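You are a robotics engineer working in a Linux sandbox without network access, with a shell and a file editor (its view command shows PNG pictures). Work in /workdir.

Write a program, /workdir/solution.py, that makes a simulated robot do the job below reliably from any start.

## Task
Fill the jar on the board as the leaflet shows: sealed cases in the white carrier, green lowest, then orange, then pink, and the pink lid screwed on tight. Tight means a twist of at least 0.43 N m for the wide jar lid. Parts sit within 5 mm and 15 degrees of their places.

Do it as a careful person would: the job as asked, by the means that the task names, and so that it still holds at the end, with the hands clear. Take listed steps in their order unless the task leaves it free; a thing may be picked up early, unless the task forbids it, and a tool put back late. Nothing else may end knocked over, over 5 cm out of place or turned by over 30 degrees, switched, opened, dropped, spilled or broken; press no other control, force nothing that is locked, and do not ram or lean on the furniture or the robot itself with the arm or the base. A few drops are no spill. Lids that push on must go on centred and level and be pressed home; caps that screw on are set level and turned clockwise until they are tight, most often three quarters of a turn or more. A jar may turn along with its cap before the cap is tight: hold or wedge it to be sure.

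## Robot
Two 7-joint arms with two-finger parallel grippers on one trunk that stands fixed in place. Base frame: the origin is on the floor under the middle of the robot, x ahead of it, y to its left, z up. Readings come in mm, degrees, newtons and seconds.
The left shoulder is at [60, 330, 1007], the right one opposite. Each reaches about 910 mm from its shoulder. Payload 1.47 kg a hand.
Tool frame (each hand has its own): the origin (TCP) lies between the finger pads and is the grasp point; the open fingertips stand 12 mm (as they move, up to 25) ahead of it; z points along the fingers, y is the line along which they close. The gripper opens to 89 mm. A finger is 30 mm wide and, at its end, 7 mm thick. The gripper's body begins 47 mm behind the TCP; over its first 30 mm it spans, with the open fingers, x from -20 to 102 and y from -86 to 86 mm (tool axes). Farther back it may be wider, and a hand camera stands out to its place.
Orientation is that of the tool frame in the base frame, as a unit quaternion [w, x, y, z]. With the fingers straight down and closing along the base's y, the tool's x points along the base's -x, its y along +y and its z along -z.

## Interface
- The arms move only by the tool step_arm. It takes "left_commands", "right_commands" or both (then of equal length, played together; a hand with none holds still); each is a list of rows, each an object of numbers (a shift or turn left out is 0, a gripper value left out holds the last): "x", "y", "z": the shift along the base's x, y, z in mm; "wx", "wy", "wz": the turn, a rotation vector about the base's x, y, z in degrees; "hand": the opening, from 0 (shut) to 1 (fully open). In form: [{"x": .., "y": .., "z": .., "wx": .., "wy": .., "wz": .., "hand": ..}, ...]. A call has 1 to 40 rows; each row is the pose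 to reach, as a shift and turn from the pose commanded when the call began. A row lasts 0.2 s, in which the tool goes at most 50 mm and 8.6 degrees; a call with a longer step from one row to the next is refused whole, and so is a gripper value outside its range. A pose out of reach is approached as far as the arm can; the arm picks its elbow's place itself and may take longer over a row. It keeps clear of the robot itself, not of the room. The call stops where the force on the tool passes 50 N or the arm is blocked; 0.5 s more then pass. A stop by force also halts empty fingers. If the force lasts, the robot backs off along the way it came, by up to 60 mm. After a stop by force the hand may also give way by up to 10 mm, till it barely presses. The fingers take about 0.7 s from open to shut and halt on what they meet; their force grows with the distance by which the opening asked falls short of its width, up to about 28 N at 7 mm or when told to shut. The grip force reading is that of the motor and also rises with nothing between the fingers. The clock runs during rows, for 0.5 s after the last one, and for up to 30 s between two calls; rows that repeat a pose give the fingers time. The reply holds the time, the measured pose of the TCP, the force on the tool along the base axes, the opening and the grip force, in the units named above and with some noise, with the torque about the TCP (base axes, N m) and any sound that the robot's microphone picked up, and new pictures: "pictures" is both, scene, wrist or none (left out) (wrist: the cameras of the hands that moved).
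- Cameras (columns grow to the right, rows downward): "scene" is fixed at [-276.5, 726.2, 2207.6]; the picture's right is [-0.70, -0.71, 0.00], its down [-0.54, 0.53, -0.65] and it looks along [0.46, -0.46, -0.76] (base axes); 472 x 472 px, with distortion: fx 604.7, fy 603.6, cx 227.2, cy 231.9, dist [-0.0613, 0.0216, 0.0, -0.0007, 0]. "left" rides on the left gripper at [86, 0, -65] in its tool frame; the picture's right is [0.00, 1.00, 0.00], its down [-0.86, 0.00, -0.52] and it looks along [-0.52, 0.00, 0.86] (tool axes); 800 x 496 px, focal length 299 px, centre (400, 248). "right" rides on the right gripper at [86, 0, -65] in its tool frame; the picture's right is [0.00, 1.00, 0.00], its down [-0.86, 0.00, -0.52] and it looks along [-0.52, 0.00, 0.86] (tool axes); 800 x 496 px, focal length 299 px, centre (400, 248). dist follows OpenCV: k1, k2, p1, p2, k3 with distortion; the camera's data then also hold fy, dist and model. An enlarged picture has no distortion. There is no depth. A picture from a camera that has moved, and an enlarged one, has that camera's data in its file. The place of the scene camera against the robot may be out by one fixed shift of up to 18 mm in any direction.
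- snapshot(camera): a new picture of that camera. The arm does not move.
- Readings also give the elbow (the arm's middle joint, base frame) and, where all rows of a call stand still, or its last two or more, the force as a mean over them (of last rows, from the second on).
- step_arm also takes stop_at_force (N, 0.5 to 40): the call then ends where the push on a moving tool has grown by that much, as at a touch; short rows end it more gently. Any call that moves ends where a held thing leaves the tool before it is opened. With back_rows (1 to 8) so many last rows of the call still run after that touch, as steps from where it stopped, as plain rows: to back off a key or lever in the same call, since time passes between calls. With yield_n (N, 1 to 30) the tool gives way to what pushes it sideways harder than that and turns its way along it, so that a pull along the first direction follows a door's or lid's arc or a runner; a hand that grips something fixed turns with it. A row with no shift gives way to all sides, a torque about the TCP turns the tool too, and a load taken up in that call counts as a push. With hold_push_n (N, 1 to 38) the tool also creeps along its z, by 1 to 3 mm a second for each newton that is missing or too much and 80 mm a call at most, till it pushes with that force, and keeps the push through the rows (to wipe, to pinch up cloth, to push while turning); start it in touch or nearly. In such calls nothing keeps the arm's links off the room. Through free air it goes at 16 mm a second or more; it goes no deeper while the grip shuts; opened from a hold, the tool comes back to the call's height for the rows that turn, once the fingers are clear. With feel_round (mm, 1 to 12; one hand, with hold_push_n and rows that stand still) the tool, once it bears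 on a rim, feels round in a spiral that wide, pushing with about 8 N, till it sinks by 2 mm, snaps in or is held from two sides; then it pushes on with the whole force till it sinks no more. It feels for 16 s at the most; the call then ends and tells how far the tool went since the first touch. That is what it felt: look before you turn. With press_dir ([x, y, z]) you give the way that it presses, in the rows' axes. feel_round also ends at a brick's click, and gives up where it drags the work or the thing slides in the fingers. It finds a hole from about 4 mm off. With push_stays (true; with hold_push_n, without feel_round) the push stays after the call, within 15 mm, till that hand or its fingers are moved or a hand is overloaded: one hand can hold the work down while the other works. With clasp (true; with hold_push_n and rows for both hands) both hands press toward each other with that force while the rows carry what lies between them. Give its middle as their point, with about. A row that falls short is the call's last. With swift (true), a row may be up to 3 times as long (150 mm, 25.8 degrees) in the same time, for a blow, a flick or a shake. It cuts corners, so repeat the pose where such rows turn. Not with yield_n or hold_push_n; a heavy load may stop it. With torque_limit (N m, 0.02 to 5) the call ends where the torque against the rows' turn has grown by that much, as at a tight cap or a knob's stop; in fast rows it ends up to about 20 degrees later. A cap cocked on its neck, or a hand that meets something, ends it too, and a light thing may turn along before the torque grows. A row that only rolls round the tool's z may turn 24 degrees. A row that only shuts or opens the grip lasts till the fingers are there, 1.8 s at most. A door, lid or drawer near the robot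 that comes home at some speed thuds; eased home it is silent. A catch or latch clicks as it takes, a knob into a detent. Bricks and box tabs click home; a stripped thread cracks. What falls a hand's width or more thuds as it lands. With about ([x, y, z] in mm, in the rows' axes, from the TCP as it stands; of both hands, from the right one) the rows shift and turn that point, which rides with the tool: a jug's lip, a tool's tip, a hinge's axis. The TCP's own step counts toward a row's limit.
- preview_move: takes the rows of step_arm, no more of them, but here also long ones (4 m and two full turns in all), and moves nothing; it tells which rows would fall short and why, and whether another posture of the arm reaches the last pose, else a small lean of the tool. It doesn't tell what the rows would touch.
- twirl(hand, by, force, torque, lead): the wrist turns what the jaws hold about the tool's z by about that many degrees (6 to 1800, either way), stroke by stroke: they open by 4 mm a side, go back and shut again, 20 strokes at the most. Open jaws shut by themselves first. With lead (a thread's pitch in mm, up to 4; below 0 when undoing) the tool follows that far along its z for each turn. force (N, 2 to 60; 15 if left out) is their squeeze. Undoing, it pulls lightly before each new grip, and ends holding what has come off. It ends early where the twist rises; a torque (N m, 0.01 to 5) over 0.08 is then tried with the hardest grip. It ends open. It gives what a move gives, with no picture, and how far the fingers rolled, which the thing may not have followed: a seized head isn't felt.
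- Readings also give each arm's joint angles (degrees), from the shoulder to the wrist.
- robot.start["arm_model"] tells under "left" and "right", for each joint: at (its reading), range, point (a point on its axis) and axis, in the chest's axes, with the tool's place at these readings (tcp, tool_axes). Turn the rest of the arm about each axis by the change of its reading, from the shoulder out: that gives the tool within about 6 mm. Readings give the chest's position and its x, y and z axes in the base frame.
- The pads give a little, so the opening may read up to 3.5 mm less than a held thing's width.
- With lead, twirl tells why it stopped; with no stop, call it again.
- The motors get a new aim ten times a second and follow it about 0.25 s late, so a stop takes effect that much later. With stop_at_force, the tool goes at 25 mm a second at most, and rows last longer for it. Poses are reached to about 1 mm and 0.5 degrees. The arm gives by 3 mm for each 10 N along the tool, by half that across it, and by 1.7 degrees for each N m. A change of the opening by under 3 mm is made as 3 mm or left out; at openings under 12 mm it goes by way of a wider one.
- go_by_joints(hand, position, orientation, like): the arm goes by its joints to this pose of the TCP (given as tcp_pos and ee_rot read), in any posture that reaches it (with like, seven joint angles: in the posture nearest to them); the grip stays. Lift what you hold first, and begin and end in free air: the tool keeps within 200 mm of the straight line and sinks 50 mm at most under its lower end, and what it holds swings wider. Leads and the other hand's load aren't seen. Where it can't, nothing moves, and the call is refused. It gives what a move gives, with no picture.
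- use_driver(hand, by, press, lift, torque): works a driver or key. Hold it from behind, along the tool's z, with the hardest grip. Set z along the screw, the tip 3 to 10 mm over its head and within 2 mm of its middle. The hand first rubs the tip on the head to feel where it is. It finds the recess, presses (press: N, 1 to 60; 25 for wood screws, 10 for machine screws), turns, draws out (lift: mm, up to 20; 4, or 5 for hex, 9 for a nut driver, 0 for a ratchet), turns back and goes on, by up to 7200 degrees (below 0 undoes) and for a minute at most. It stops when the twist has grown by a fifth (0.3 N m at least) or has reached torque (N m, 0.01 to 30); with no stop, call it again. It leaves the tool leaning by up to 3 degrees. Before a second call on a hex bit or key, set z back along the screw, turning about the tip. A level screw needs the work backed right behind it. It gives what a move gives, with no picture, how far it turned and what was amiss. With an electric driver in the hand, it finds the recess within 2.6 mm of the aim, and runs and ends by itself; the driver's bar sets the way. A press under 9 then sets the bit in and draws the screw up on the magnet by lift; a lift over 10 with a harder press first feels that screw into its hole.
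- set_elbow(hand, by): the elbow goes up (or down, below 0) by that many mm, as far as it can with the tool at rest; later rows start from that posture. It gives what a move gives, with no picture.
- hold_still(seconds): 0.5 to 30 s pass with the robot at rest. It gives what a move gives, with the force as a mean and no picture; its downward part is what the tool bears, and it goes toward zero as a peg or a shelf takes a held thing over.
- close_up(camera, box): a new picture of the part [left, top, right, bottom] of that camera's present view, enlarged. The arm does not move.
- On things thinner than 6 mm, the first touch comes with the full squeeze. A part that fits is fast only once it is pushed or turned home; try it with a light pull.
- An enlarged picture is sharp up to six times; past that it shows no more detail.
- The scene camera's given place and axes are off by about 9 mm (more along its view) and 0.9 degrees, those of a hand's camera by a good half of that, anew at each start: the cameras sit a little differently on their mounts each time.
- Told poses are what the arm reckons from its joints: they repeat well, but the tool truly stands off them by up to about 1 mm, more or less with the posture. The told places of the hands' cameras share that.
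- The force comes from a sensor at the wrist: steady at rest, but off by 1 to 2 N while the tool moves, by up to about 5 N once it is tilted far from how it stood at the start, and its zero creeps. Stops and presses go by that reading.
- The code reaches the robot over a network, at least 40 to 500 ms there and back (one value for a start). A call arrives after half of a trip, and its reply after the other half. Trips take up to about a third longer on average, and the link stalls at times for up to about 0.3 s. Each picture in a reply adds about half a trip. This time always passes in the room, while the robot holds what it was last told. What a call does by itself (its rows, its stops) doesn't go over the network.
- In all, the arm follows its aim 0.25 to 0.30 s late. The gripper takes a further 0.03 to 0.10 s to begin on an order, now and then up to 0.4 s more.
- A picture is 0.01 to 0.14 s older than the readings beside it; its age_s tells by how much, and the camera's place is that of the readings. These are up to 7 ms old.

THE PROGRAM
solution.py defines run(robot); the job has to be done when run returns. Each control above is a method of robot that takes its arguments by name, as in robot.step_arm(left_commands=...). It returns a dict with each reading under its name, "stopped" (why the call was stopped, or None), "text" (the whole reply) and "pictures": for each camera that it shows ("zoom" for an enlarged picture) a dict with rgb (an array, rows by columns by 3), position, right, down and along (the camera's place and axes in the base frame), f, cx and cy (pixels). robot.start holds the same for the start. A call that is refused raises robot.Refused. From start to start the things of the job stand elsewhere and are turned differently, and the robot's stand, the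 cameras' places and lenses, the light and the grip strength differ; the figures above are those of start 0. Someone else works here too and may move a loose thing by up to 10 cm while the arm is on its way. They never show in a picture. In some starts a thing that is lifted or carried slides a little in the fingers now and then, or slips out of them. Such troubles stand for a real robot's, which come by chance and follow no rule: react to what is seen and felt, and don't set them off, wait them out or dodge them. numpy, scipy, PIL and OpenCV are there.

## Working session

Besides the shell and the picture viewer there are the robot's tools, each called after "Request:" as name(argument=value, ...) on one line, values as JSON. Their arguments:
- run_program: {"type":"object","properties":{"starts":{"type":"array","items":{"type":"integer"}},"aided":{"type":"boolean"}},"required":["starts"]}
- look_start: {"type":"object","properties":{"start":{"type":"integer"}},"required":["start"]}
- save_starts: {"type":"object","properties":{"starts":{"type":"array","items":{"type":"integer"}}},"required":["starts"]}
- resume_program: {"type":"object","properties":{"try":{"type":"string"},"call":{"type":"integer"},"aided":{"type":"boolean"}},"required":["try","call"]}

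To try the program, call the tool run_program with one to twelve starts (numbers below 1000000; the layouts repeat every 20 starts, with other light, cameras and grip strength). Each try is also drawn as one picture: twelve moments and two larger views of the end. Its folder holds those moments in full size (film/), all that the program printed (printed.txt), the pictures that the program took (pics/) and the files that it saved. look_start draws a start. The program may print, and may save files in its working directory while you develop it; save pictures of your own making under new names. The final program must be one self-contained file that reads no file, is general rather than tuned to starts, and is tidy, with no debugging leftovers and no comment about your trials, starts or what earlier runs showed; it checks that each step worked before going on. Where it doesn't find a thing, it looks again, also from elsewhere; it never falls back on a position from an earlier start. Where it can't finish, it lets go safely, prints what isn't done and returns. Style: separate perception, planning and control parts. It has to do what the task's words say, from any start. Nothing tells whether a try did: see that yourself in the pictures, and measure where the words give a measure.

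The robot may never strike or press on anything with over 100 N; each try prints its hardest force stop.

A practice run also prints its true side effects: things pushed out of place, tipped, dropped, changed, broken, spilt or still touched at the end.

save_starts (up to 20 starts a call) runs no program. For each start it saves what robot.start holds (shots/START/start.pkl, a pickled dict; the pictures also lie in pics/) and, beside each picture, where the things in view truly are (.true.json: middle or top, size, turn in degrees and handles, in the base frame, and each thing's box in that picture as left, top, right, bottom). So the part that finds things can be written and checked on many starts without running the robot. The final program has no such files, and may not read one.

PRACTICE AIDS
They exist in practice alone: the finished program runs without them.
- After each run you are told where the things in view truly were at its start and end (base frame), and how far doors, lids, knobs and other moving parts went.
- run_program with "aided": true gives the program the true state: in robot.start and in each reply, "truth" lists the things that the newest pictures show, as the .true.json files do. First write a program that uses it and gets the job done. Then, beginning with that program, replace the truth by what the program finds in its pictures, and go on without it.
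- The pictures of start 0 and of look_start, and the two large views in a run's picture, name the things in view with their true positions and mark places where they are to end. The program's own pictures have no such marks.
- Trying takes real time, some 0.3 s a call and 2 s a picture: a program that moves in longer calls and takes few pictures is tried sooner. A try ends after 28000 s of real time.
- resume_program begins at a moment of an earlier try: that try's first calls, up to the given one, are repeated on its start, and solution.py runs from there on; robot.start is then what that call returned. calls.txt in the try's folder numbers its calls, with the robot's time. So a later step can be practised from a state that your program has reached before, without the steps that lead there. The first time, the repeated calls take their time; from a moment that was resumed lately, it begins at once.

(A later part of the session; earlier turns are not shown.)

```bash
cd /workdir; cat src/g_scene.py src/h_reach.py src/j_control.py
```

```text
# =====================================================================================
# Perception: what lies where
# =====================================================================================

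# The support from which a fit is believed: of a part, of one that the jar partly hides, and of the clear jar itself.
SURE, LIKELY, FAINT = 0.4, 0.33, 0.25
# How far off its place, in mm and degrees, a part may be: by the task, and as measured.
ALLOWED, SEATED = (5.0, 15.0), (4.0, 12.5)
UPRIGHT_TURNS = CASE_TURNS[CASE_TURNS[:, 2, 2] > 0.5]


@dataclass(eq=False)
class Thing:
    kind: str  # "carrier", "lid" or the colour of a case
    pose: Pose
    part: Part = None

    def __post_init__(self):
        self.part = self.part or PARTS[self.kind]

    @property
    def name(self):
        return self.kind + " case" * (self.kind in LAYERS)

    @property
    def middle(self):
        return self.pose.apply(self.part.middle * UP)


class Scene:
    """The board, the things that lie about and those that are in and on the jar."""

    def __init__(self):
        self.board = None
        self.loose = []
        self.carrier = None  # while it is in the jar
        self.lid = None      # while it is on the jar
        self.packed = {}     # (layer, bay) -> pose of the case, in the carrier's frame
        self.stray = None    # place, in that frame, of a case that lies on the carrier but not in a bay
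        self.margin = 35.0   # how far off the board things are looked for

    def missing(self, kind):
        """How many things of a kind have yet to go into the jar or onto it."""
        if kind in LAYERS:
            return len(BAYS) - sum(LAYERS[layer] == kind for layer, _ in self.packed)
        return int(getattr(self, kind) is None)

    def open_layer(self):
        """The number of full layers."""
        return next((layer for layer, colour in enumerate(LAYERS) if self.missing(colour)), len(LAYERS))

    def full(self):
        return self.open_layer() == len(LAYERS)

    def unaccounted(self):
        """Whether a case of the open layer is known to be neither in a bay nor on the board."""
        return any(self.missing(colour) > len(self.lying(colour)) for colour in LAYERS[self.open_layer():][:1])

    def lying(self, kind):
        return [thing for thing in self.loose if thing.kind == kind]

    def forget(self, thing):
        self.loose = [other for other in self.loose if other is not thing]

    def model(self, kind):
        if kind == "carrier":
            return replace(CARRIER_MODEL, load=list(self.packed.values()))
        return MODELS[kind]

    def solids(self, thing):
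        """The placed solids of a thing; for the carrier, with those of its cases."""
        load = self.packed.values() if thing.kind == "carrier" else []
        return ([(solid, thing.pose) for solid in thing.part.solids]
                + [(CASE_BLOCK, thing.pose * case) for case in load])

    def seat(self, layer, bay):
        return self.carrier.pose * case_seat(layer, bay)

    def carrier_seat(self, pose):
        """That place of the carrier in the jar which is nearest to a pose."""
        return min((self.board * seat for seat in CARRIER_SEATS), key=lambda seat: abs(wrap(seat.yaw - pose.yaw)))

    def crooked(self, limits):
        """The places, as (layer, bay), whose cases are not this near to their seats."""
        return [place for place, pose in self.packed.items() if not pose.near(case_seat(*place), *limits)]

    def to_set_right(self):
        """The places of the crooked cases that lie open and are about to be covered."""
        return [(layer, bay) for layer, bay in self.crooked(SEATED)
                if (layer + 1, bay) not in self.packed and (layer < self.open_layer() or not self.carrier)]

    def off_centre(self):
        return not self.carrier.pose.near(self.carrier_seat(self.carrier.pose), 1.4, 2.5)

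    def off_board(self, points):
        """How far points lie outside the board's edges, seen from above."""
        local = self.board.local(points)[..., :2]
        return np.maximum([BOARD_X[0], BOARD_Y[0]] - local, local - [BOARD_X[1], BOARD_Y[1]]).max(-1)

    def rested(self, thing, eye):
        """The pose slid along the line of sight till the thing lies on the board or the table."""
        pose = thing.pose.levelled() if thing.pose.tilt < (5 if thing.kind == "lid" else 12) else thing.pose
        ray = (pose.p - eye) / (pose.p - eye)[2]
        for _ in range(2):
            points = pose.apply(thing.part.solids[0].corners)
            on_board = self.off_board(points) < (-6 if pose.tilt > 1 else -0.3 * thing.part.radius)
            pose = pose.shifted(ray * (self.board.p[2] - BOARD_THICKNESS * ~on_board - points[:, 2]).max())
        return pose

    def spot(self, view, kind, within):
        """Fits of the loose things of a kind that a picture shows no farther off than `within`."""
        z, eye = self.board.p[2], view.camera.p
        spaces = [(JAR_BODY, self.board)]
        if kind in LAYERS and (self.packed or self.stray is not None):
            spaces += [(CARRIER_SPACE, carrier.pose) for carrier in self.lying("carrier")]

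        def wanted(point):
            point = np.asarray(point)
            ring = point + 0.5 * PARTS[kind].radius * heading(np.arange(0, 360, 45.0))
            return (self.off_board(point) < self.margin and np.linalg.norm((point - eye)[:2]) < within
                    and not any(solid.hides(at.local([point]), at.local(eye), 0)[0] for solid, at in spaces)
                    and not hidden(view, ring).any())

        if kind == "carrier":
            xs, ys = (np.arange(low - self.margin, high + self.margin, 3.0) + origin
                      for (low, high), origin in zip((BOARD_X, BOARD_Y), self.board.p))
            return [find_carrier([view], self.model(kind), z, xs, ys, wanted)]
        if kind == "lid":
            return [find_lid(view, z, wanted)]
        close = view.scale(view.on_level(view.size / 2, z)) > 1.05
        return find_cases(view, kind, z + CASE_HEIGHT / 2, wanted, lambda point: -4 < self.off_board(point) < 25,
                          CASE_TURNS if close else UPRIGHT_TURNS)

    def update(self, view, within=np.inf, kinds=PARTS, expected=None):
        """Take in a picture: what it shows replaces what was known of the same things, and of an expected one."""
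        self.forget(expected)
        for kind in filter(self.missing, kinds):
            fits = self.spot(view, kind, within)
            if expected and expected.kind == kind:
                fits.append(self.model(kind).fit([view], expected.pose, (5, 5, 4, 6, 6, 6), WIDE_REACHES))
            seen = [Thing(kind, self.rested(Thing(kind, fit.pose), view.camera.p))
                    for fit in sorted(fits, key=lambda fit: -fit.support) if fit.support > SURE]
            distinct = []
            for thing in seen + self.lying(kind):
                if all(np.linalg.norm(thing.pose.p - other.pose.p) > thing.part.radius for other in distinct):
                    distinct.append(thing)
            self.loose = [thing for thing in self.loose if thing.kind != kind] + distinct[:self.missing(kind)]

    def read_bays(self, view, carrier):
        """Take in how high each bay of the carrier is filled, and how its topmost case lies."""
        carrier_view = view.within(carrier.pose).behind((solid, Pose()) for solid in CARRIER.solids)
        for bay in BAYS:
            view = carrier_view.behind((CASE_BLOCK, pose) for place, pose in self.packed.items() if place[1] != bay)
            for layer, colour in reversed(list(enumerate(LAYERS))):
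                seat = case_seat(layer, bay)
                if cover(view, colour, seat) < 0.2:
                    self.packed.pop((layer, bay), None)
                    continue
                if layer == 0 or (layer - 1, bay) in self.packed:
                    fit = find_seated(view, colour, seat)
                    if fit.support > SURE and fit.pose.near(seat, 9, 35) and sealed(view, colour, fit.pose) > -0.05:
                        self.packed[layer, bay] = fit.pose
                break

    def read_stray(self, views, carrier):
        """Take in whether a case lies amiss on the carrier; returns that case, or None."""
        cases = [(CASE_BLOCK, thing.pose) for thing in self.loose if thing.kind in LAYERS]
        views = [view.behind(self.solids(carrier) + cases).within(carrier.pose) for view in views]
        for layer, colour in enumerate(LAYERS):
            known = [pose for place, pose in self.packed.items() if place[0] == layer]
            known += [carrier.pose.inverse() * case.pose for case in self.lying(colour)]
            if len(known) < len(BAYS):
                fit = find_stray(views, colour, known, JAR_RADIUS + (0 if self.carrier else 10))
                if fit.support > (0 if self.carrier else FAINT):
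                    self.stray = fit.pose.p
                    return Thing(colour, carrier.pose * fit.pose)
        self.stray = None
        return None

    def read_jar(self, view):
        """Take in what is on the jar, or else what is in it."""
        carrier = find_carrier_in_jar(view.within(self.board), self.model("carrier"))
        if self.full():
            lid = find_lid_on_jar(view.within(self.board))
            self.lid = Thing("lid", self.board * lid.pose) if lid.support > max(LIKELY, carrier.support) else None
        if self.lid is None:
            self.carrier = Thing("carrier", self.board * carrier.pose) if carrier.support > LIKELY else None
            if self.carrier:
                self.read_bays(view, self.carrier)
# =====================================================================================
# Planning: what an arm can reach
# =====================================================================================


class Chain:
    """The kinematics of one arm, with its elbow kept up."""

    SEED = np.array([30.0, 0, 0, 110, 0, 60, 0])
    SPARE = np.array([6.0, 6, 6, 6, 6, 6, 12])  # kept from the joints' limits

    def __init__(self, model, chest):
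        self.at = np.array(model["at"], float)
        self.range = np.array(model["range"], float)
        self.points = chest.apply(model["point"])
        self.axes = unit(model["axis"]) @ chest.R.T
        self.tool = chest * Pose(model["tcp"], Rotation.from_matrix(np.transpose(model["tool_axes"])).as_matrix())
        self.shoulder = self.points[1]
        self.stretch = np.linalg.norm(np.diff(self.points[[1, 3, 5]], axis=0), axis=1).sum() - 12
        self.wrist = self.tool.local(self.points[5])

    def forward(self, joints):
        """The tool's pose, and a point on each joint's axis and that axis."""
        frame, points, axes = Pose(), [], []
        for point, axis, R in zip(self.points, self.axes, turn(self.axes * (joints - self.at)[:, None])):
            points.append(frame.apply(point))
            axes.append(frame.R @ axis)
            frame = frame * Pose(point - R @ point, R)
        return frame * self.tool, np.array(points), np.array(axes)

    def at_ease(self, joints, wrist):
        """Whether the arm keeps off its limits and off the other arm's shoulder."""
        return (np.all((joints > self.range[:, 0] + self.SPARE) & (joints < self.range[:, 1] - self.SPARE))
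                and np.linalg.norm(wrist - self.shoulder) < self.stretch
                and np.linalg.norm(wrist[:2] - self.shoulder[:2] * [1, -1]) > 245)

    def solve(self, pose):
        """Joint angles that reach a pose with something to spare, or None."""
        shoulder = pose.local(self.shoulder)
        nearest = np.hypot(np.hypot(*shoulder[:2]) - np.hypot(*self.wrist[:2]), shoulder[2] - self.wrist[2])
        if nearest > self.stretch:
            return None
        joints = self.SEED.copy()
        for _ in range(30):
            tool, points, axes = self.forward(joints)
            step = tool.step_to(pose)
            error = np.r_[step[:3] / 300, np.radians(step[3:]), -np.radians(joints[2])]
            if np.abs(error).max() < 3e-4:
                joints[6] = wrap(joints[6])
                return joints if self.at_ease(joints, points[5]) else None
            jacobian = np.vstack([np.cross(axes, tool.p - points).T / 300, axes.T, np.eye(7)[2]])
            change = np.linalg.solve(jacobian.T @ jacobian + 1e-4 * np.eye(7), jacobian.T @ error)
            joints += np.degrees(change) * min(1.0, 0.4 / np.abs(change[:6]).max())
        return None

    def leaned_in(self, pose, pivot, most):
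        """The pose, leaned about a pivot toward the shoulder no more than is needed to reach it, or None."""
        axis = unit(np.cross(UP, self.shoulder - pivot))
        for lean in np.arange(0, most + 1, 2.0):
            R = turn(lean * axis)
            leaned = Pose(pivot + R @ (pose.p - pivot), R @ pose.R)
            if self.solve(leaned) is not None:
                return leaned
        return None
# =====================================================================================
# Control
# =====================================================================================


class Trouble(Exception):
    """A step did not go as planned; the message says how."""


class Blocked(Trouble):
    """An arm did not get to where it was sent."""


class Arm:
    """One arm with its gripper, its camera and what it holds."""

    ROW_KEYS = ("x", "y", "z", "wx", "wy", "wz")

    def __init__(self, robot, name):
        self.robot, self.name = robot, name
        lens = robot.start["pictures"][name]
        self.lens = lens["f"], np.array([lens["cx"], lens["cy"]]), np.array(lens["rgb"].shape[1::-1])
        self.mount, self.finger_pictures = NOMINAL_MOUNT, []
        self.board_chroma = (0.25, -0.32)
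        self.held = self.grip = None  # the thing in the fingers, and the tool's pose in its frame
        self.read(robot.start)
        self.aim = self.pose  # the pose last commanded, from which rows count

    def read(self, reply):
        w, x, y, z = reply[self.name + "_ee_rot"]
        self.pose = Pose(reply[self.name + "_tcp_pos"], Rotation.from_quat([x, y, z, w]).as_matrix())
        self.joints = np.array(reply[self.name + "_joint angles"], float)
        self.opening = float(reply[self.name + "_opening"])

    def command(self, control, goal, **arguments):
        """Make one call that should end at the goal; returns its reply."""
        try:
            reply = getattr(self.robot, control)(**arguments)
        except self.robot.Refused as refusal:
            raise Blocked(f"the {self.name} arm refused a move: {refusal}") from None
        self.read(reply)
        self.aim = goal if goal and not reply["stopped"] and self.pose.near(goal, 3, 2) else self.pose
        if self.held:
            self.held.pose = self.pose * self.grip.inverse()
            if self.opening < self.held.part.width - 6:
                lost = self.release(self.held.part.width + 4.5)  # lest the fingers keep hold of something else
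                raise Trouble(f"the {lost.name} slipped out of the fingers")
        return reply

    def arrive(self, goal):
        if not self.pose.near(goal, 5, 3):
            raise Blocked(f"the {self.name} arm was stopped short of its goal")

    def swing(self, goal, joints):
        """Go by the joints through free air."""
        x, y, z, w = Rotation.from_matrix(goal.R).as_quat().tolist()
        self.command("go_by_joints", goal, hand=self.name, position=goal.p.tolist(), orientation=[w, x, y, z],
                     like=joints.tolist())
        self.arrive(goal)

    def rows(self, poses, stride):
        rows, here = [], self.aim
        for pose in poses:
            step = here.step_to(pose)
            count = int(max(np.linalg.norm(step[:3]) / stride, np.linalg.norm(step[3:]) / 6.0)) + 1
            rows += [dict(zip(self.ROW_KEYS, self.aim.step_to(at).tolist())) for at in here.way_to(pose, count)]
            here = pose
        return {self.name + "_commands": rows}

    def glide(self, *poses):
        """Go straight from pose to pose."""
        goal = poses[-1]
        reply = self.command("step_arm", goal, **self.rows(poses, 28.0))
        if not reply["stopped"] and self.aim is not goal and self.pose.near(goal, 20, 8):
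            self.command("step_arm", goal, **self.rows([goal], 28.0))
        self.arrive(goal)

    def feel(self, goal, force):
        """Go slowly toward a goal till something pushes back; returns how far short of it that was."""
        self.command("step_arm", goal, stop_at_force=force, **self.rows([goal], 5.0))
        return float(np.linalg.norm(self.pose.p - goal.p))

    def rub(self, goal, force):
        """Keep pressing along the fingers while going to a goal."""
        rows = self.rows([self.aim] * 5 + self.aim.way_to(goal, 8) + [goal], 5.0)
        self.command("step_arm", None, hold_push_n=force, **rows)

    def screw(self, angle, torque, lead):
        """Turn what is between the fingers clockwise; returns the twist at which it stopped, or zero."""
        reply = self.command("twirl", None, hand=self.name, by=angle, force=20, torque=torque,
                             lead=float(np.copysign(lead, angle)))
        why = reply["stopped"] or ""
        reached = re.search(r"([\d.]+) N m", why)
        return torque if "torque asked" in why else float(reached[1]) if reached else 0.0

    def set_opening(self, opening):
        if abs(opening - self.opening) > 2:
            self.command("step_arm", self.aim, **{self.name + "_commands": [{"hand": opening / FULL_OPENING}]})

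    def seize(self, thing, grip):
        self.set_opening(max(thing.part.width - 11, 0))
        if abs(self.opening - thing.part.width) > 3:
            self.set_opening(thing.part.opening)
            raise Trouble(f"the fingers did not close on the {thing.name}")
        self.held, self.grip = thing, grip

    def release(self, opening):
        thing, self.held = self.held, None
        self.set_opening(opening)
        return thing

    def view(self, picture):
        told = Pose(picture["position"], Rotation.from_matrix(np.c_[picture["right"], picture["down"],
                                                                     picture["along"]]).as_matrix())
        self.pose = told * NOMINAL_MOUNT.inverse()
        screens = [(solid, self.pose) for solid in finger_solids(self.opening)]
        return View(picture, self.pose * self.mount, screens, self.board_chroma)

    def look(self):
        """The camera's whole view. With the fingers wide open, it also tells where the camera sits."""
        picture = self.robot.snapshot(camera=self.name)["pictures"][self.name]
        if self.opening > FULL_OPENING - 1.5 and len(self.finger_pictures) < 3:
            fit = measure_mount(self.finger_pictures + [picture])
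            if fit.support > 0.6:
                self.mount = fit.pose
                self.finger_pictures.append(picture)
        return self.view(picture)

    def look_at(self, point, radius):
        """An enlarged view of a ball about a point."""
        focal, centre, size = self.lens
        q = (self.pose * self.mount).local(point)
        half = size / size[1] * np.clip(radius * focal * np.linalg.norm(q) / q[2] ** 2, size[1] / 12, size[1] / 2)
        middle = np.clip(centre + focal * q[:2] / q[2], half, size - half)
        reply = self.robot.close_up(camera=self.name, box=np.r_[middle - half, middle + half].tolist())
        return self.view(reply["pictures"]["zoom"])
```

```bash
cd /workdir; cat src/i_plan.py
```

```text
# =====================================================================================
# Planning: grips and moves
# =====================================================================================

SIDES = {"left": 1, "right": -1}
STAND_OFF = 30.0      # from where the fingers go straight at a thing
HOVER = 165.0         # height of the TCP over the board in travel
RELEASE = 76.0        # lowest height of the TCP over a bay: below it the fingers' links meet the jar's rim
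GRIP_INSET = 4.0      # the fingers hold a case this far behind its middle, to pass the carrier's pins

# The fittings of the workplace, in the board's frame: leaflet stand, stock jar, tray and wall.
KEEP_OUT = [Solid(np.r_[grid((85, 300), (-550, -122), [-11]), grid((182, 300), (-550, -122), [257])]),
            spindle([(46, -11), (46, 122)], 16, (168, -58, 0)),
            box((88, 215), (268, 445), (-11, 7)),
            box((-600, 600), (-900, -540), (-11, 900))]


def grip_at(part, tip, camera_side, pitch=0.0):
    """The tool in a part's frame: fingertips at `tip`, pitched about the line along which they close."""
    R = turn([0, 0, camera_side + 180]) @ DOWN @ turn([0, pitch, 0])
    return Pose(tip, R).backed(fingertip(part.width))


def overhang(part, grip):
    """How far a held part reaches beyond the TCP."""
    return grip.local(part.wires)[:, 2].max()


def upright(tool):
    """The tool at the same place, with its fingers straight down."""
    return Pose(tool.p, Pose(R=tool.R @ DOWN).levelled().R @ DOWN)


def slant(tool):
    """The angle between the fingers and straight down."""
    return 180.0 - tool.tilt


# Grips with which a case can go into a bay, best first, and those that only serve to lay it better.
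BAY_GRIPS = [grip_at(CASE, [-GRIP_INSET, 0, CASE_HEIGHT / 2 - depth], side, pitch)
             for pitch in (0, 5, -5) for side in (0, 180) for depth in (10, 7)]
CASE_GRIPS = [grip_at(CASE, [0, 0, 0], side, pitch).backed(back)
              for back in (1, 4, 7) for side in range(0, 360, 90) for pitch in range(-180, 180, 15)]
CASE_SIDEWAYS = [turn(90 * heading(side)) for side in range(0, 360, 90)]
CASE_LAYS = [np.eye(3), DOWN] + CASE_SIDEWAYS
KNOB_GRIPS = {kind: [grip_at(PARTS[kind], height * UP, side) for side in range(0, 360, 15)]
              for kind, height in (("carrier", CARRIER_HEIGHT - 17), ("lid", LID_SKIRT + 7))}
# Ways to pinch a case in a tight place: the turn that brings the pinched faces to y, and their flat stretch.
SIDE_FACE, BROAD_FACE = grid(span(10, 2), [0], span(6, 2)), grid(span(13, 2), [0], span(13, 2))
PINCHES = [(replace(CASE, width=width, opening=width + 4.5), turn(R), face)
           for width, R, face in ((CASE_WIDTH, (0, 0, 0), SIDE_FACE), (CASE_WIDTH, (0, 0, 90), SIDE_FACE),
                                  (CASE_HEIGHT, (90, 0, 0), BROAD_FACE))]
# The tool with its nearly shut fingertips on the top of a case, to turn it where it can't be gripped.
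PRESS_OPENING = 12.5
PRESSES = [Pose(CASE_HEIGHT / 2 * UP, turn([0, 0, side]) @ DOWN).backed(fingertip(PRESS_OPENING)) for side in (180, 0)]


@dataclass
class Move:
    """An arm takes a thing with a grip and brings it to a pose."""
    arm: str
    thing: Thing
    grip: Pose
    goal: Pose
    bay: int = None


@functools.lru_cache(maxsize=None)
def hand_wires(opening):
    return np.concatenate([solid.wires() for solid in finger_solids(opening)] + [solid.wires(10) for solid in HAND_BODY])


def pinches(case, obstacles, margin):
    """Grips on any part of a case with which the fingers miss the obstacle points, each with its merit."""
    shifts = span(22, 1.0)[:, None]
    for (part, flip, face), side, pitch in itertools.product(PINCHES, (0, 180), range(0, 360, 10)):
        R = turn([0, 0, side]) @ turn([0, pitch, 0])
        frame = case.pose * Pose(R=flip @ R)
        if slant(frame) > 60:
            continue
        x, y, z = frame.local(obstacles).T
        depth = np.full(len(shifts), 4.0 - fingertip(part.opening))
        for low, high in (solid.bounds for solid in finger_solids(part.opening)[:2]):
            beside = (np.abs(y) > low[1] - margin) & (np.abs(y) < high[1] + margin)
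            ahead = np.where(np.abs(x[beside] - shifts) < high[0] + margin, z[beside], np.inf)
            depth = np.minimum(depth, ahead.min(1, initial=np.inf) - high[2] - margin)
        x, _, z = (face @ R).T
        area = 4.0 * ((np.abs(x - shifts) < 14) & (z < depth[:, None] + fingertip(part.opening) - 1.5)).sum(1)
        best = np.argmax(np.minimum(area, 160) - np.abs(shifts[:, 0]))
        if area[best] >= 24:
            grip = Pose(flip @ R @ [shifts[best, 0], 0, depth[best]], flip @ R)
            yield min(area[best], 100) + 20 * margin - 0.5 * slant(frame), replace(case, part=part), grip


class Planner:
    def __init__(self, scene, chains):
        self.scene, self.chains = scene, chains
        self.failed = []  # (arm, pose of the tool) that could not be reached in spite of the plan
        self.columns = [(spindle([(65, -400), (65, 60)], 12), Pose(chain.shoulder)) for chain in chains.values()]

    def clear(self, tools, points, margin, but=None):
        """Whether points that ride with the tool keep clear of everything in all these poses."""
        obstacles = [(solid, self.scene.board) for solid in [TABLE, BOARD_SLAB, JAR_BODY] + CHOCKS + KEEP_OUT]
        things = [thing for thing in self.scene.loose + [self.scene.lid] if thing and thing is not but]
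        obstacles += self.columns + [pair for thing in things for pair in self.scene.solids(thing)]
        cloud = np.concatenate([tool.apply(points) for tool in tools])
        return not any(solid.holds(where.local(cloud), margin).any() for solid, where in obstacles)

    def raised(self, arm, tool, hang=0.0, most_lean=14):
        """The tool so high that what hangs this far below it passes over the jar, or None."""
        tool = tool.at_height(self.scene.board.p[2] + max(HOVER, JAR_HEIGHT + 18 + hang))
        return self.chains[arm].leaned_in(tool, tool.backed(-hang).p, most_lean)

    def hover(self, arm, part, grip, pose, most_lean=14):
        """The upright tool over a part's pose, high enough to carry the part over the jar, or None."""
        tips = (pose * grip).backed(-fingertip(part.width))
        return self.raised(arm, upright(tips), overhang(part, grip), most_lean)

    def reaches(self, arm, tool, hover):
        """Whether the arm reaches both poses without unwinding its wrist between them."""
        if hover is None:
            return False
        low, high = self.chains[arm].solve(tool), self.chains[arm].solve(hover)
        return low is not None and abs(low[6] - high[6]) < 90

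    def has_room(self, thing, tool, margin):
        """Whether the open fingers can go straight at a thing till the tool has this pose."""
        return self.clear(tool.backed(STAND_OFF).way_to(tool, 3), hand_wires(thing.part.opening), margin, but=thing)

    def can_take(self, arm, thing, grip, pose, margin=2.5):
        """Whether the arm can take the thing from this pose with this grip, or leave it there."""
        tool = pose * grip
        if slant(tool) > 62 or any(name == arm and tool.near(other, 30, 20) for name, other in self.failed):
            return False
        if not self.has_room(thing, tool, margin):
            return False
        hover = self.hover(arm, thing.part, grip, pose)
        points = np.r_[hand_wires(thing.part.opening), grip.local(thing.part.wires)]
        return (self.reaches(arm, tool, hover)
                and self.clear([hover] + hover.way_to(tool.backed(STAND_OFF), 5), points, margin, but=thing))

    def over_mouth(self, arm, part, grip, seat):
        """The tool when the part is just above the jar's rim, straight over its seat."""
        bottom = self.scene.board.p[2] + JAR_HEIGHT + 5
        above = seat.at_height(bottom - part.wires[:, 2].min())
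        return self.chains[arm].leaned_in(above * grip, above.at_height(bottom).p, 6) or above * grip

    def in_bay(self, grip, seat):
        """The tool when it lets a case go: at its seat, or as near as the jar's mouth allows."""
        tool = seat.shifted(0.7 * UP) * grip
        return tool.at_height(max(tool.p[2], self.scene.board.p[2] + RELEASE))

    def can_fill(self, arm, grip, seat):
        return self.reaches(arm, self.in_bay(grip, seat), self.hover(arm, CASE, grip, seat, 10))

    def suits_bay(self, grip):
        """Whether a case that is held like this can go in without the fingers meeting the carrier."""
        tip = grip.backed(-fingertip(CASE_WIDTH)).p
        return slant(grip) < 8 and abs(tip[0] + GRIP_INSET + 0.5) < 3 and tip[2] < CASE_HEIGHT / 2 - 3.5

    def packing(self, cases, poses, bays, arms, layer):
        """A move that takes one of the cases from its pose straight into one of the bays, or None."""
        fills = functools.lru_cache(None)(lambda arm, grip, bay: self.can_fill(arm, grip, self.scene.seat(layer, bay)))
        for grips, margin in ((BAY_GRIPS[:4], 5.0), (BAY_GRIPS, 2.5)):
            for arm, grip, (case, pose) in itertools.product(arms, grips, zip(cases, poses)):
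                open_bays = [bay for bay in bays if fills(arm, grip, bay)]
                if open_bays and self.can_take(arm, case, grip, pose, margin):
                    return Move(arm, case, grip, self.scene.seat(layer, open_bays[0]), open_bays[0])
        return None

    def free_spots(self, thing):
        """Places on the board with room round them for the thing, those in front of the jar first."""
        room = thing.part.footprint + 12
        spots = grid(np.arange(BOARD_X[0] + room, BOARD_X[1] - room, 20), span(BOARD_Y[1] - room - 10, 20), [0])
        disc = grid(span(room, 6), span(room, 6), [6])
        disc = disc[np.linalg.norm(disc[:, :2], axis=1) <= room]
        for spot in sorted(spots, key=lambda spot: np.linalg.norm(spot - [-140, 0, 0])):
            place = self.scene.board.apply(spot)
            if np.linalg.norm(spot) > JAR_RADIUS + 65 and self.clear([Pose(place)], disc, 3, but=thing):
                yield place

    def rests(self, arm, thing, grip, turns, spots=4):
        """Poses on free spots of the board in which the arm can leave the thing, turned by one of the turns."""
        for place in itertools.islice(self.free_spots(thing), spots):
            for R, yaw in itertools.product(turns, range(0, 360, 30)):
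                pose = Pose(place, turn([0, 0, yaw]) @ R)
                pose = pose.shifted(-(thing.part.solids[0].corners @ R.T)[:, 2].min() * UP)
                if self.can_take(arm, thing, grip, pose):
                    yield pose

    def relaying(self, case, pose, bays, arms, layer):
        """A move that lays a case so that it can be packed, or on its side if it lies on its top, or None."""
        upturned = pose.tilt > 125
        turns = CASE_SIDEWAYS if upturned else [np.eye(3)]
        worst = {grip: max(slant(pose * grip), min(slant(Pose(R=R) * grip) for R in turns)) for grip in CASE_GRIPS}
        for grip, arm in itertools.product(sorted(CASE_GRIPS, key=lambda grip: round(worst[grip] / 10)), arms):
            if worst[grip] < 62 and self.can_take(arm, case, grip, pose):
                onward = self.relaying if upturned else lambda *args: self.packing([args[0]], [args[1]], *args[2:])
                for rest in self.rests(arm, case, grip, turns):
                    if onward(case, rest, bays, arms, layer):
                        return Move(arm, case, grip, rest)
        return None

    def case_move(self, cases, layer, arms):
        bays = [bay for bay in BAYS if (layer, bay) not in self.scene.packed]
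        move = self.packing(cases, [case.pose for case in cases], bays, arms, layer)
        for case in cases:
            move = move or self.relaying(case, case.pose, bays, arms, layer)
        return move

    def knob_grips(self, thing, arms):
        """Arms, grips on a thing's knob and leans allowed over the jar, the best first."""
        for most_lean, arm in itertools.product((0, 6), arms):
            homeward = unit((self.chains[arm].shoulder - thing.pose.p) * [1, 1, 0])
            for grip in sorted(KNOB_GRIPS[thing.kind], key=lambda grip: -(thing.pose * grip).R[:, 0] @ homeward):
                yield arm, grip, most_lean

    def knob_move(self, thing, goals, arms):
        """A move that brings the loose carrier or lid to one of the goals at the jar, or None."""
        for arm, grip, most_lean in self.knob_grips(thing, arms):
            if self.can_take(arm, thing, grip, thing.pose, 4.0):
                for goal in sorted(goals, key=lambda goal: abs(wrap(goal.yaw - thing.pose.yaw))):
                    if self.reaches(arm, goal * grip, self.hover(arm, thing.part, grip, goal, most_lean)):
                        return Move(arm, thing, grip, goal)
        return None

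    def holds(self, thing, arms):
        """Moves that take the carrier or the lid where it is at the jar, and leave it there."""
        for arm, grip, most_lean in self.knob_grips(thing, arms):
            if self.reaches(arm, thing.pose * grip, self.hover(arm, thing.part, grip, thing.pose, most_lean)):
                yield Move(arm, thing, grip, thing.pose)

    def lifting(self, focus, arms):
        """A move that stands the carrier on the board with a point of it turned away from the jar, or None."""
        for move in itertools.islice(self.holds(self.scene.carrier, arms), 12):
            for rest in self.rests(move.arm, move.thing, move.grip, [np.eye(3)]):
                if unit(rest.R @ focus * [1, 1, 0]) @ unit(rest.p - self.scene.board.p) > 0.2:
                    return replace(move, goal=rest)
        return None

    def unpacking(self, case, carrier, arms):
        """A move that takes a case off the carrier, which stands on the board, and lays it down; or None."""
        floor = carrier.pose.apply(grid(span(90, 3), span(90, 3), [CARRIER_FLOOR]))
        points = np.concatenate([floor] + [at.apply(solid.wires(2.5)) for solid, at in self.scene.solids(carrier)])
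        points = points[np.linalg.norm(points - case.pose.p, axis=1) < 65]
        options = [option for margin in (2.5, 1.5, 0.7, 0.0) for option in pinches(case, points, margin)]
        for _, thing, grip in sorted(options, key=lambda option: -option[0]):
            tool = thing.pose * grip
            if self.clear(tool.way_to(tool.backed(STAND_OFF), 5), grip.local(CASE.wires), -3.0):
                turns = sorted(CASE_LAYS, key=lambda R: slant(Pose(R=R) * grip))[:2]
                for arm in (arm for arm in arms if self.can_take(arm, thing, grip, thing.pose, -0.5)):
                    for rest in self.rests(arm, thing, grip, turns):
                        return Move(arm, thing, grip, rest)
        return None

    def pressing(self, carrier, place, arms):
        """An arm, and the tool's poses over a crooked case, on it and when it has been turned right; or None."""
        seat, lying = case_seat(*place), self.scene.packed[place]
        error = wrap(lying.yaw - seat.yaw)
        for arm, press in itertools.product(arms, PRESSES):
            start = carrier.pose * Pose.level(lying.at_height(seat.p[2]).p, seat.yaw + error / 2) * press
            end = carrier.pose * Pose.level(seat.p, seat.yaw - error / 2) * press
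            hover = self.raised(arm, start, most_lean=0)
            if (self.reaches(arm, start, hover) and self.reaches(arm, end, hover)
                    and self.clear([start, end] + start.way_to(hover, 4), hand_wires(13), 3.0, but=carrier)):
                return arm, hover, start, end
        return None

    def viewpoints(self, arm, point):
        """Poses of the tool from which its camera sees a point from four sides, in the order of the wrist's turn."""
        chain, poses = self.chains[arm], []
        for side in range(0, 360, 90):
            tool = Pose(point + 20 * heading(side), turn([0, 0, side + 180]) @ DOWN)
            poses.append(self.raised(arm, tool, most_lean=20))
        return sorted(filter(None, poses), key=lambda pose: chain.solve(pose)[6])

    def route(self, arm, joints, goal, points):
        """Poses with their joint angles by which the arm gets to a goal through free air, or None."""
        chain = self.chains[arm]
        start, end = chain.forward(joints)[0], chain.solve(goal)
        if end is None:
            return None

        def free(a, b):
            return self.clear([chain.forward(a + (b - a) * t)[0] for t in np.linspace(0, 1, 25)[1:-1]], points, 5.0)

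        if free(joints, end):
            return [(goal, end)]
        for back, rise in ((60, 40), (120, 100), (200, 200)):
            middle = chain.solve(goal.shifted((start.p - goal.p) / 2 + [-back, 0, rise]))
            if middle is not None:
                for roll in ((joints[6] + end[6]) / 2, joints[6], end[6]):
                    via = np.r_[middle[:6], roll]
                    if free(joints, via) and free(via, end):
                        return [(chain.forward(via)[0], via), (goal, end)]
        return None
```

```bash
cd /workdir; ls runs | tail -50 | tr '\n' ' '; echo; for d in runs/024_*; do echo "== $d"; cat $d/printed.txt | cut -c1-150 | head -14; done
```

```text
021_start341 021_start344 022_start361 022_start364 022_start365 022_start366 022_start381 022_start386 023_start384 023_start385 023_start404 023_start405 023_start425 024_start503 024_start509 024_start510 024_start511 024_start512 024_start513 024_start514 024_start515 024_start516 024_start517 024_start518 024_start519 025_start600 025_start601 025_start602 025_start604 025_start606 025_start607 025_start608 025_start612 025_start614 025_start616 025_start617 025_start618 026_start602 027_start620 027_start621 027_start622 027_start623 027_start624 027_start625 027_start626 027_start627 027_start628 027_start629 027_start630 027_start631 
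== runs/024_start503
[87] Trouble: the orange case is no longer where it was seen.
[136] Trouble: the orange case slipped out of the fingers.
[212] Trouble: the pink case slipped out of the fingers.
[329] Done: the jar is filled and its lid is tight.
calls 329 robot s 687.2 real s 1412
== runs/024_start509
[17] Trouble: the carrier is no longer where it was seen.
[34] Trouble: the carrier has shifted in the fingers.
[217] Trouble: the right arm was stopped short of its goal.
[218] Trouble: the right arm was stopped short of its goal.
[219] Trouble: the right arm was stopped short of its goal.
[220] Trouble: the right arm was stopped short of its goal.
[221] Trouble: the right arm was stopped short of its goal.
[222] Trouble: the right arm was stopped short of its goal.
[223] Trouble: the right arm was stopped short of its goal.
[224] Trouble: the right arm was stopped short of its goal.
[225] Trouble: the right arm was stopped short of its goal.
[226] Trouble: the right arm was stopped short of its goal.
[227] Trouble: the right arm was stopped short of its goal.
[228] Trouble: the right arm was stopped short of its goal.
== runs/024_start510
[17] Trouble: the carrier is no longer where it was seen.
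[34] Trouble: the carrier has shifted in the fingers.
[190] Trouble: the pink case slipped out of the fingers.
[259] Done: the jar is filled and its lid is tight.
calls 259 robot s 496.8 real s 1165
== runs/024_start511
[146] Trouble: the orange case slipped out of the fingers.
[202] Trouble: no orange case was found.
[222] Trouble: no orange case was found.
[242] Trouble: no orange case was found.
[262] Trouble: no orange case was found.
[282] Trouble: no orange case was found.
[302] Trouble: no orange case was found.
[322] Trouble: no orange case was found.
[342] Trouble: no orange case was found.
[362] Trouble: no orange case was found.
[382] Trouble: no orange case was found.
[402] Trouble: no orange case was found.
[422] Trouble: no orange case was found.
[442] Trouble: no orange case was found.
== runs/024_start512
[52] Trouble: the green case is no longer where it was seen.
[218] Done: the jar is filled and its lid is tight.
calls 218 robot s 395.0 real s 958
== runs/024_start513
[17] Trouble: the carrier is no longer where it was seen.
[219] Done: the jar is filled and its lid is tight.
calls 219 robot s 450.5 real s 984
== runs/024_start514
[145] Trouble: the carrier did not go down into the jar.
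[298] Done: the jar is filled and its lid is tight.
calls 298 robot s 509.4 real s 1143
== runs/024_start515
[58] Trouble: the green case slipped out of the fingers.
[96] Trouble: no green case was found.
[116] Trouble: no green case was found.
[136] Trouble: no green case was found.
[156] Trouble: no green case was found.
[176] Trouble: no green case was found.
[196] Trouble: no green case was found.
[216] Trouble: no green case was found.
[236] Trouble: no green case was found.
[256] Trouble: no green case was found.
[276] Trouble: no green case was found.
[296] Trouble: no green case was found.
[316] Trouble: no green case was found.
[336] Trouble: no green case was found.
== runs/024_start516
[207] Done: the jar is filled and its lid is tight.
calls 207 robot s 349.0 real s 881
== runs/024_start517
[70] Trouble: the green case is no longer where it was seen.
[236] Done: the jar is filled and its lid is tight.
calls 236 robot s 396.8 real s 947
== runs/024_start518
[75] Trouble: the green case slipped out of the fingers.
[91] Trouble: the green case lies otherwise than it seemed.
[106] Trouble: no way was found to take the green case.
[125] Trouble: the green case is no longer where it was seen.
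[140] Trouble: the green case is no longer where it was seen.
[152] Trouble: no way was found to take the green case.
[167] Trouble: the green case is no longer where it was seen.
[184] Trouble: the green case is no longer where it was seen.
[196] Trouble: no way was found to take the green case.
[211] Trouble: the green case is no longer where it was seen.
[228] Trouble: the green case is no longer where it was seen.
[245] Trouble: the green case is no longer where it was seen.
[257] Trouble: no way was found to take the green case.
[272] Trouble: the green case is no longer where it was seen.
== runs/024_start519
[36] Trouble: the green case is no longer where it was seen.
[54] Trouble: the green case slipped out of the fingers.
[75] Trouble: no carrier was found.
[95] Trouble: no carrier was found.
[115] Trouble: no carrier was found.
[135] Trouble: no carrier was found.
[155] Trouble: no carrier was found.
[175] Trouble: no carrier was found.
[195] Trouble: no carrier was found.
[199] Not done: the carrier is not in the jar; 3 green case(s) not packed; 3 orange case(s) not packed; 3 pink case(s) not packed; the lid is not scre
calls 199 robot s 527.6 real s 1041
```

```bash
cd /workdir; cat dev/data.py dev/strays.py dev/lib.py dev/ed.py exp/stress.py exp/res.py; ls dev exp
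```

```text
exec(open('/workdir/dev/see.py').read().split("if __name__")[0])
def run_views(d):
    """[(call, kind, view)] with the run's own calibration, and the board."""
    R=replies(d); cks=sorted(glob.glob(d+'/ck/*.pkl'),key=lambda f:int(os.path.basename(f)[:-4]))
    if R[0][2].get('time_s',0)>0 or len(cks)<2: return [],None
    st=load(cks[1]); f=d+'/mounts.pkl'
    if not os.path.exists(f):
        M={}
        for h in SIDES:
            ps=[picture(R,n) for n,(c,kw,r) in enumerate(R[:13]) if c=='snapshot' and kw['camera']==h]
            m=measure_mount(ps).pose; M[h]=(m.p,m.R)
        pickle.dump(M,open(f,'wb'))
    M=load(f); out=[]; op={}
    for n,(c,kw,r) in enumerate(R):
        if not isinstance(r,dict): continue
        for h in SIDES:
            if h+'_opening' in r: op[h]=r[h+'_opening']
        if c in('snapshot','close_up'):
            h=kw['camera']; p=picture(R,n); T=told(p)*NOMINAL_MOUNT.inverse()
            v=View(p,T*Pose(*M[h]),[(s,T) for s in finger_solids(op[h])],st['arms'][h]['board_chroma']); v.tool=T; v.opening=op[h]; v.arm=h
            out.append((n,c,v))
    return out,Pose(*st['scene']['board'][1:])
def ck_state(d,n):
    st=load(f'{d}/ck/{n}.pkl')
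    def und(o):
        if isinstance(o,tuple) and len(o)==3 and isinstance(o[0],str) and o[0]=='Pose': return Pose(o[1],o[2])
        if isinstance(o,tuple) and len(o)==3 and isinstance(o[0],str) and o[0]=='Thing': return Thing(o[1],und(o[2]))
        if isinstance(o,list): return [und(x) for x in o]
        if isinstance(o,dict): return {k:und(x) for k,x in o.items()}
        return o
    s=Scene(); vars(s).update(und(st['scene'])); return s,und(st['arms']),st
def ck_views(d,calls,first=0):
    """views at these calls, calibrated as the next checkpoint has it"""
    R=replies(d); cks=sorted(int(os.path.basename(f)[:-4]) for f in glob.glob(d+'/ck/*.pkl'))
    s,arms,_=ck_state(d,min([c for c in cks if c>=max(calls)] or [cks[-1]])); out=[]
    for n in calls:
        c,kw,r=R[n-first]; h=kw['camera']; p=picture(R,n-first); T=told(p)*NOMINAL_MOUNT.inverse()
        op=next(x[2][h+'_opening'] for x in R[n-first::-1] if isinstance(x[2],dict) and h+'_opening' in x[2])
        v=View(p,T*arms[h]['mount'],[(q,T) for q in finger_solids(op)],arms[h]['board_chroma']); v.tool=T; v.truth=r.get('truth'); out.append(v)
    return out,s
exec(open('/workdir/dev/data.py').read())
import re
def stray_sets():
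    out=[]
    for d,first in [('/workdir/runs/026_start602',165)]+[(x,0) for x in sorted(glob.glob('/workdir/runs/027*'))]:
        L=open(d+'/log.txt').read().split('\n'); last=None; R=None
        for i,l in enumerate(L):
            m=re.match(r'\[ *(\d+) .*carve (\w+) (\d) free \d+ odd (\d+)',l)
            if not m or int(m[4])<4500: continue
            n=int(m[1]); 
            if n>330: break
            pos=np.array(re.search(r'\[([^\]]*)\] yaw',L[i+1][12:])[1].split(),float)
            views=[int(x[1:4]) for x in L[:i] if ' view ' in x][-int(m[3]):]
            step=[x for x in L[:i] if '=====' in x][-1]
            key=(step.split()[-1],m[2],round(int(m[4])/6000))
            if key==last: continue
            last=key
            cfit=[x for x in L[:i] if "fit ['carrier']" in x][-1]; mm=re.search(r'sup [\d.]+ \[([^\]]*)\] yaw (-?[\d.]+)',cfit)
            out.append(dict(d=d,first=first,n=n,colour=m[2],views=views,injar='recover' in step,car=(np.array(mm[1].split(),float),float(mm[2])),step=int(step[1:4])))
    return out
if __name__=='__main__':
    S=[]
    for s in stray_sets():
        R=replies(s['d']); first=s['first']; n=s['n']
        cks=sorted(int(os.path.basename(f)[:-4]) for f in glob.glob(s['d']+'/ck/*.pkl'))
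        sc,arms,st=ck_state(s['d'],min(c for c in cks if c>=n)); V=[]
        if min(c for c in cks if c>=n)>n: 
            sc0,_,_=ck_state(s['d'],s['step']); sc.loose=sc0.loose
        for k in s['views']:
            c,kw,r=R[k-first]; h=kw['camera']; p=dict(list(r['pictures'].values())[0]); T=told(picture(R,k-first))*NOMINAL_MOUNT.inverse()
            op=next(x[2][h+'_opening'] for x in R[k-first::-1] if isinstance(x[2],dict) and h+'_opening' in x[2]); cam=T*arms[h]['mount']
            V.append((p,(cam.p,cam.R),(T.p,T.R),op,arms[h]['board_chroma']))
        T=r['truth']; T=T.get('things',T) if isinstance(T,dict) else T
        car=Pose.level(*s['car']); near=[(np.array(x['centre'],float),x['yaw'],x['tilt']) for x in T if x['name']=='sealed case' and np.linalg.norm((x['centre']-car.p)[:2])<62]
        odd=[t for t in near if all(np.linalg.norm(t[0]-car.apply(p.p))>7 for p in sc.packed.values())]
        s.update(V=V,packed={k:(p.p,p.R) for k,p in sc.packed.items()},truth=odd,loose=[(t.kind,t.pose.p,t.pose.R) for t in sc.loose if t.kind in LAYERS]); S.append(s)
        print(s['d'][-3:],n,s['colour'],'jar' if s['injar'] else 'out',len(sc.packed),[(car.local(t[0]).round().tolist(),t[2]) for t in odd])
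    pickle.dump(S,open('/workdir/dev/strays.pkl','wb'))
import sys,glob,pickle,os,time,json
for _f in sorted(glob.glob('/workdir/src/*.py')):
    exec(compile(open(_f).read(),_f,'exec'),globals())
from PIL import Image
np.set_printoptions(suppress=True,precision=2,linewidth=170)
def load(f): return pickle.load(open(f,'rb'))
def told(p): return Pose(p['position'],Rotation.from_matrix(np.c_[p['right'],p['down'],p['along']]).as_matrix())
def show_img(view,s=1):
    im=view.rgb; im=np.clip(255*(im/np.percentile(im,98))**0.8,0,255).astype(np.uint8)
    return cv2.resize(im,None,fx=s,fy=s,interpolation=cv2.INTER_CUBIC) if s!=1 else im.copy()
def dots(im,px,c=(0,255,255),s=1,r=1):
    for u in px:
        if np.all(np.abs(u)<1e4): cv2.circle(im,(int(round(((u[0]+.5)*s-.5)*16)),int(round(((u[1]+.5)*s-.5)*16))),int(r*16),c,-1,cv2.LINE_AA,4)
    return im
def tile(ims,cols,out='/tmp/a.png'):
    h=max(i.shape[0] for i in ims);w=max(i.shape[1] for i in ims)
    W=np.zeros((h*((len(ims)+cols-1)//cols),w*cols,3),np.uint8)
    for k,i in enumerate(ims): W[h*(k//cols):h*(k//cols)+i.shape[0],w*(k%cols):w*(k%cols)+i.shape[1]]=i if i.ndim==3 else i[...,None]
    Image.fromarray(W).save(out)
def text(im,t,xy=(4,16),c=(255,255,0),s=0.5):
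    cv2.putText(im,t,tuple(int(v) for v in xy),0,s,(0,0,0),3); cv2.putText(im,t,tuple(int(v) for v in xy),0,s,c,1); return im
def qpose(p,q): return Pose(p,Rotation.from_quat([*q[1:],q[0]]).as_matrix())
_mounts={}
def mount_of(d,h):
    f=f'{d}/{h}_mount.pkl'
    if not os.path.exists(f):
        if os.path.exists(f'{d}/{h}_s0.pkl'): ps=[load(g) for g in (f'{d}/{h}_s0.pkl',f'{d}/{h}_s1.pkl') if os.path.exists(g)]
        else: ps=[load('/workdir/shots/%s/start.pkl'%d.split('start')[-1])['pictures'][h]]
        m=measure_mount(ps); pickle.dump((m.pose.p,m.pose.R),open(f,'wb'))
    return Pose(*load(f))
def dview(d,name,src='told'):
    p=load(f'{d}/{name}.pkl'); h=p['cam']
    T=told(p)*NOMINAL_MOUNT.inverse() if src=='told' else qpose(p[h+'_p'],p[h+'_q'])
    v=View(p,T*mount_of(d,h)); v.tool=T; return v
def truth(d,name): return [t for t in load(d+'/truth.pkl') if t['name']==name]
DS=['/workdir/runs/009_start%d'%n for n in(25,3,28,14)]
def rectify(v,pose,half,s=4,grid_=10,hy=None):
    hy=hy or half
    g=np.stack(np.meshgrid(np.arange(-half,half,1/s)+.5/s,-(np.arange(-hy,hy,1/s)+.5/s)),-1)
    im=sample(show_img(v),v.project(pose.apply(np.concatenate([g,g[...,:1]*0],-1)))).copy()
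    if grid_:
        o=im.copy()
        for k in range(-int(half//grid_),int(half//grid_)+1):
            x=int((half+k*grid_)*s); cv2.line(o,(x,0),(x,im.shape[0]),(0,255,255),1)
            if k%2==0: cv2.putText(im,str(k*grid_),(x-8,10),0,.35,(255,0,0),1)
        for k in range(-int(hy//grid_),int(hy//grid_)+1):
            y=int((hy-k*grid_)*s); cv2.line(o,(0,y),(im.shape[1],y),(0,255,255),1)
            if k%2==0: cv2.putText(im,str(k*grid_),(0,y+4),0,.35,(255,0,0),1)
        im=(im*.8+o*.2).astype(np.uint8)
    return im
def shot_truth(n):
    T={}
    for m in (n%20,n%20+20):
        for c in('scene','left','right'):
            t=json.load(open(f'/workdir/shots/{m}/pics/000_{c}.true.json'))
            for x in t['things']:
                k=(x['name'],)+tuple(np.round(x['centre']))
                if not any(k[0]==o[0] and np.linalg.norm(np.subtract(k[1:],o[1:]))<5 for o in T): T[k]=x
    return list(T.values())
def shot_view(n,h):
    s=load(f'/workdir/shots/{n}/start.pkl'); f=f'/workdir/shots/{n}/{h}_mount.pkl'
    if not os.path.exists(f):
        m=measure_mount([s['pictures'][h]]); pickle.dump((m.pose.p,m.pose.R),open(f,'wb'))
    T=qpose(s[h+'_tcp_pos'],s[h+'_ee_rot']); v=View(s['pictures'][h],T*Pose(*load(f))); v.tool=T; return v
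def scatter(sets,xr,yr,size=700,step=0.25):
    im=np.full((size,size,3),255,np.uint8)
    f=lambda x,y:(int((x-xr[0])/(xr[1]-xr[0])*size),int(size-(y-yr[0])/(yr[1]-yr[0])*size))
    for x in np.arange(xr[0],xr[1],step): cv2.line(im,f(x,yr[0]),f(x,yr[1]),(220,220,220)); cv2.putText(im,'%.2f'%x,(f(x,0)[0],size-4),0,.35,(0,0,0))
    for y in np.arange(yr[0],yr[1],step): cv2.line(im,f(xr[0],y),f(xr[1],y),(220,220,220)); cv2.putText(im,'%.2f'%y,(0,f(0,y)[1]),0,.35,(0,0,0))
    for c,X in sets:
        for x,y in X: cv2.circle(im,f(x,y),2,c,-1)
    return im
def descend(x,score,scales,steps=(0.6,0.3,0.3,0.15)):
    score(x,True); best=score(x)
    for st in steps:
        for k in x:
            for sg in(1,-1):
                moved=False
                while True:
                    y=dict(x); y[k]+=sg*st*scales.get(k,1); s=score(y)
                    if s<=best: break
                    best,x,moved=s,y,True
                if moved: break
        score(x,True); best=score(x)
    return x
def sub(f,a,b):
    f='/workdir/src/'+f if '/' not in f else f
    s=open(f).read(); assert s.count(a)==1,(f,a,s.count(a)); open(f,'w').write(s.replace(a,b))
# full job with injected drops over the jar
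_bring=Job.bring; _INJ={}
def _bring2(self,goal):
    hover=_bring(self,goal); arm=self.arm; scene=self.scene
    if 'rng' not in _INJ:
        st=arm.robot.start; _INJ['rng']=rng=np.random.default_rng(int(abs(st['left_tcp_pos'][0])*10)+int(st['pictures']['scene']['rgb'].sum())+1)
        _INJ['at']=[int(rng.choice([0,1,2,2,3,4,5,5,6,7,8]))]
    rng=_INJ['rng']
    if arm.held.kind in LAYERS and scene.carrier and np.linalg.norm((goal.p-scene.board.p)[:2])<40 and len(scene.packed) in _INJ['at']:
        _INJ['at'].remove(len(scene.packed))
        off=heading(rng.uniform(0,360))*48*np.sqrt(rng.uniform(0.02,1))
        to=hover.shifted(scene.board.p*[1,1,0]+off-goal.p*[1,1,0]).stepped(np.r_[0,0,0,0,0,rng.uniform(-40,40)])
        try: arm.glide(to)
        except Blocked as t: print(t)
        lost=arm.release(39.2)
        raise Trouble(f'INJECTED drop {len(scene.packed)} {lost.name} {off}')
    return hover
Job.bring=_bring2
def RESUME(robot):
    job=_restore(robot,'/workdir/runs/025_start602/ck/165.pkl'); job.troubled=True
    n=len(job.scene.packed)
    while step := next(filter(job.may_try, job.agenda()), None):
        job.tried[step.__name__]+=1; job.attempt(step)
        if len(job.scene.packed)>n or _N[0]>330: break
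dev:
ba.pkl
ba.py
base.py
data.py
debug.py
drops.py
ed.py
fake.py
kin.py
learn_fingers.py
lib.py
logs.py
mont.py
odrops.py
plantest.py
rect.py
redrop.py
see.py
strays.pkl
strays.py
sub.py

exp:
drop.py
drop1.py
drop2.py
drop3.py
drop4.py
odrop.py
odrop2.py
res.py
stress.py
tw1.py
tw2.py
tw3.py
tw4.py
```

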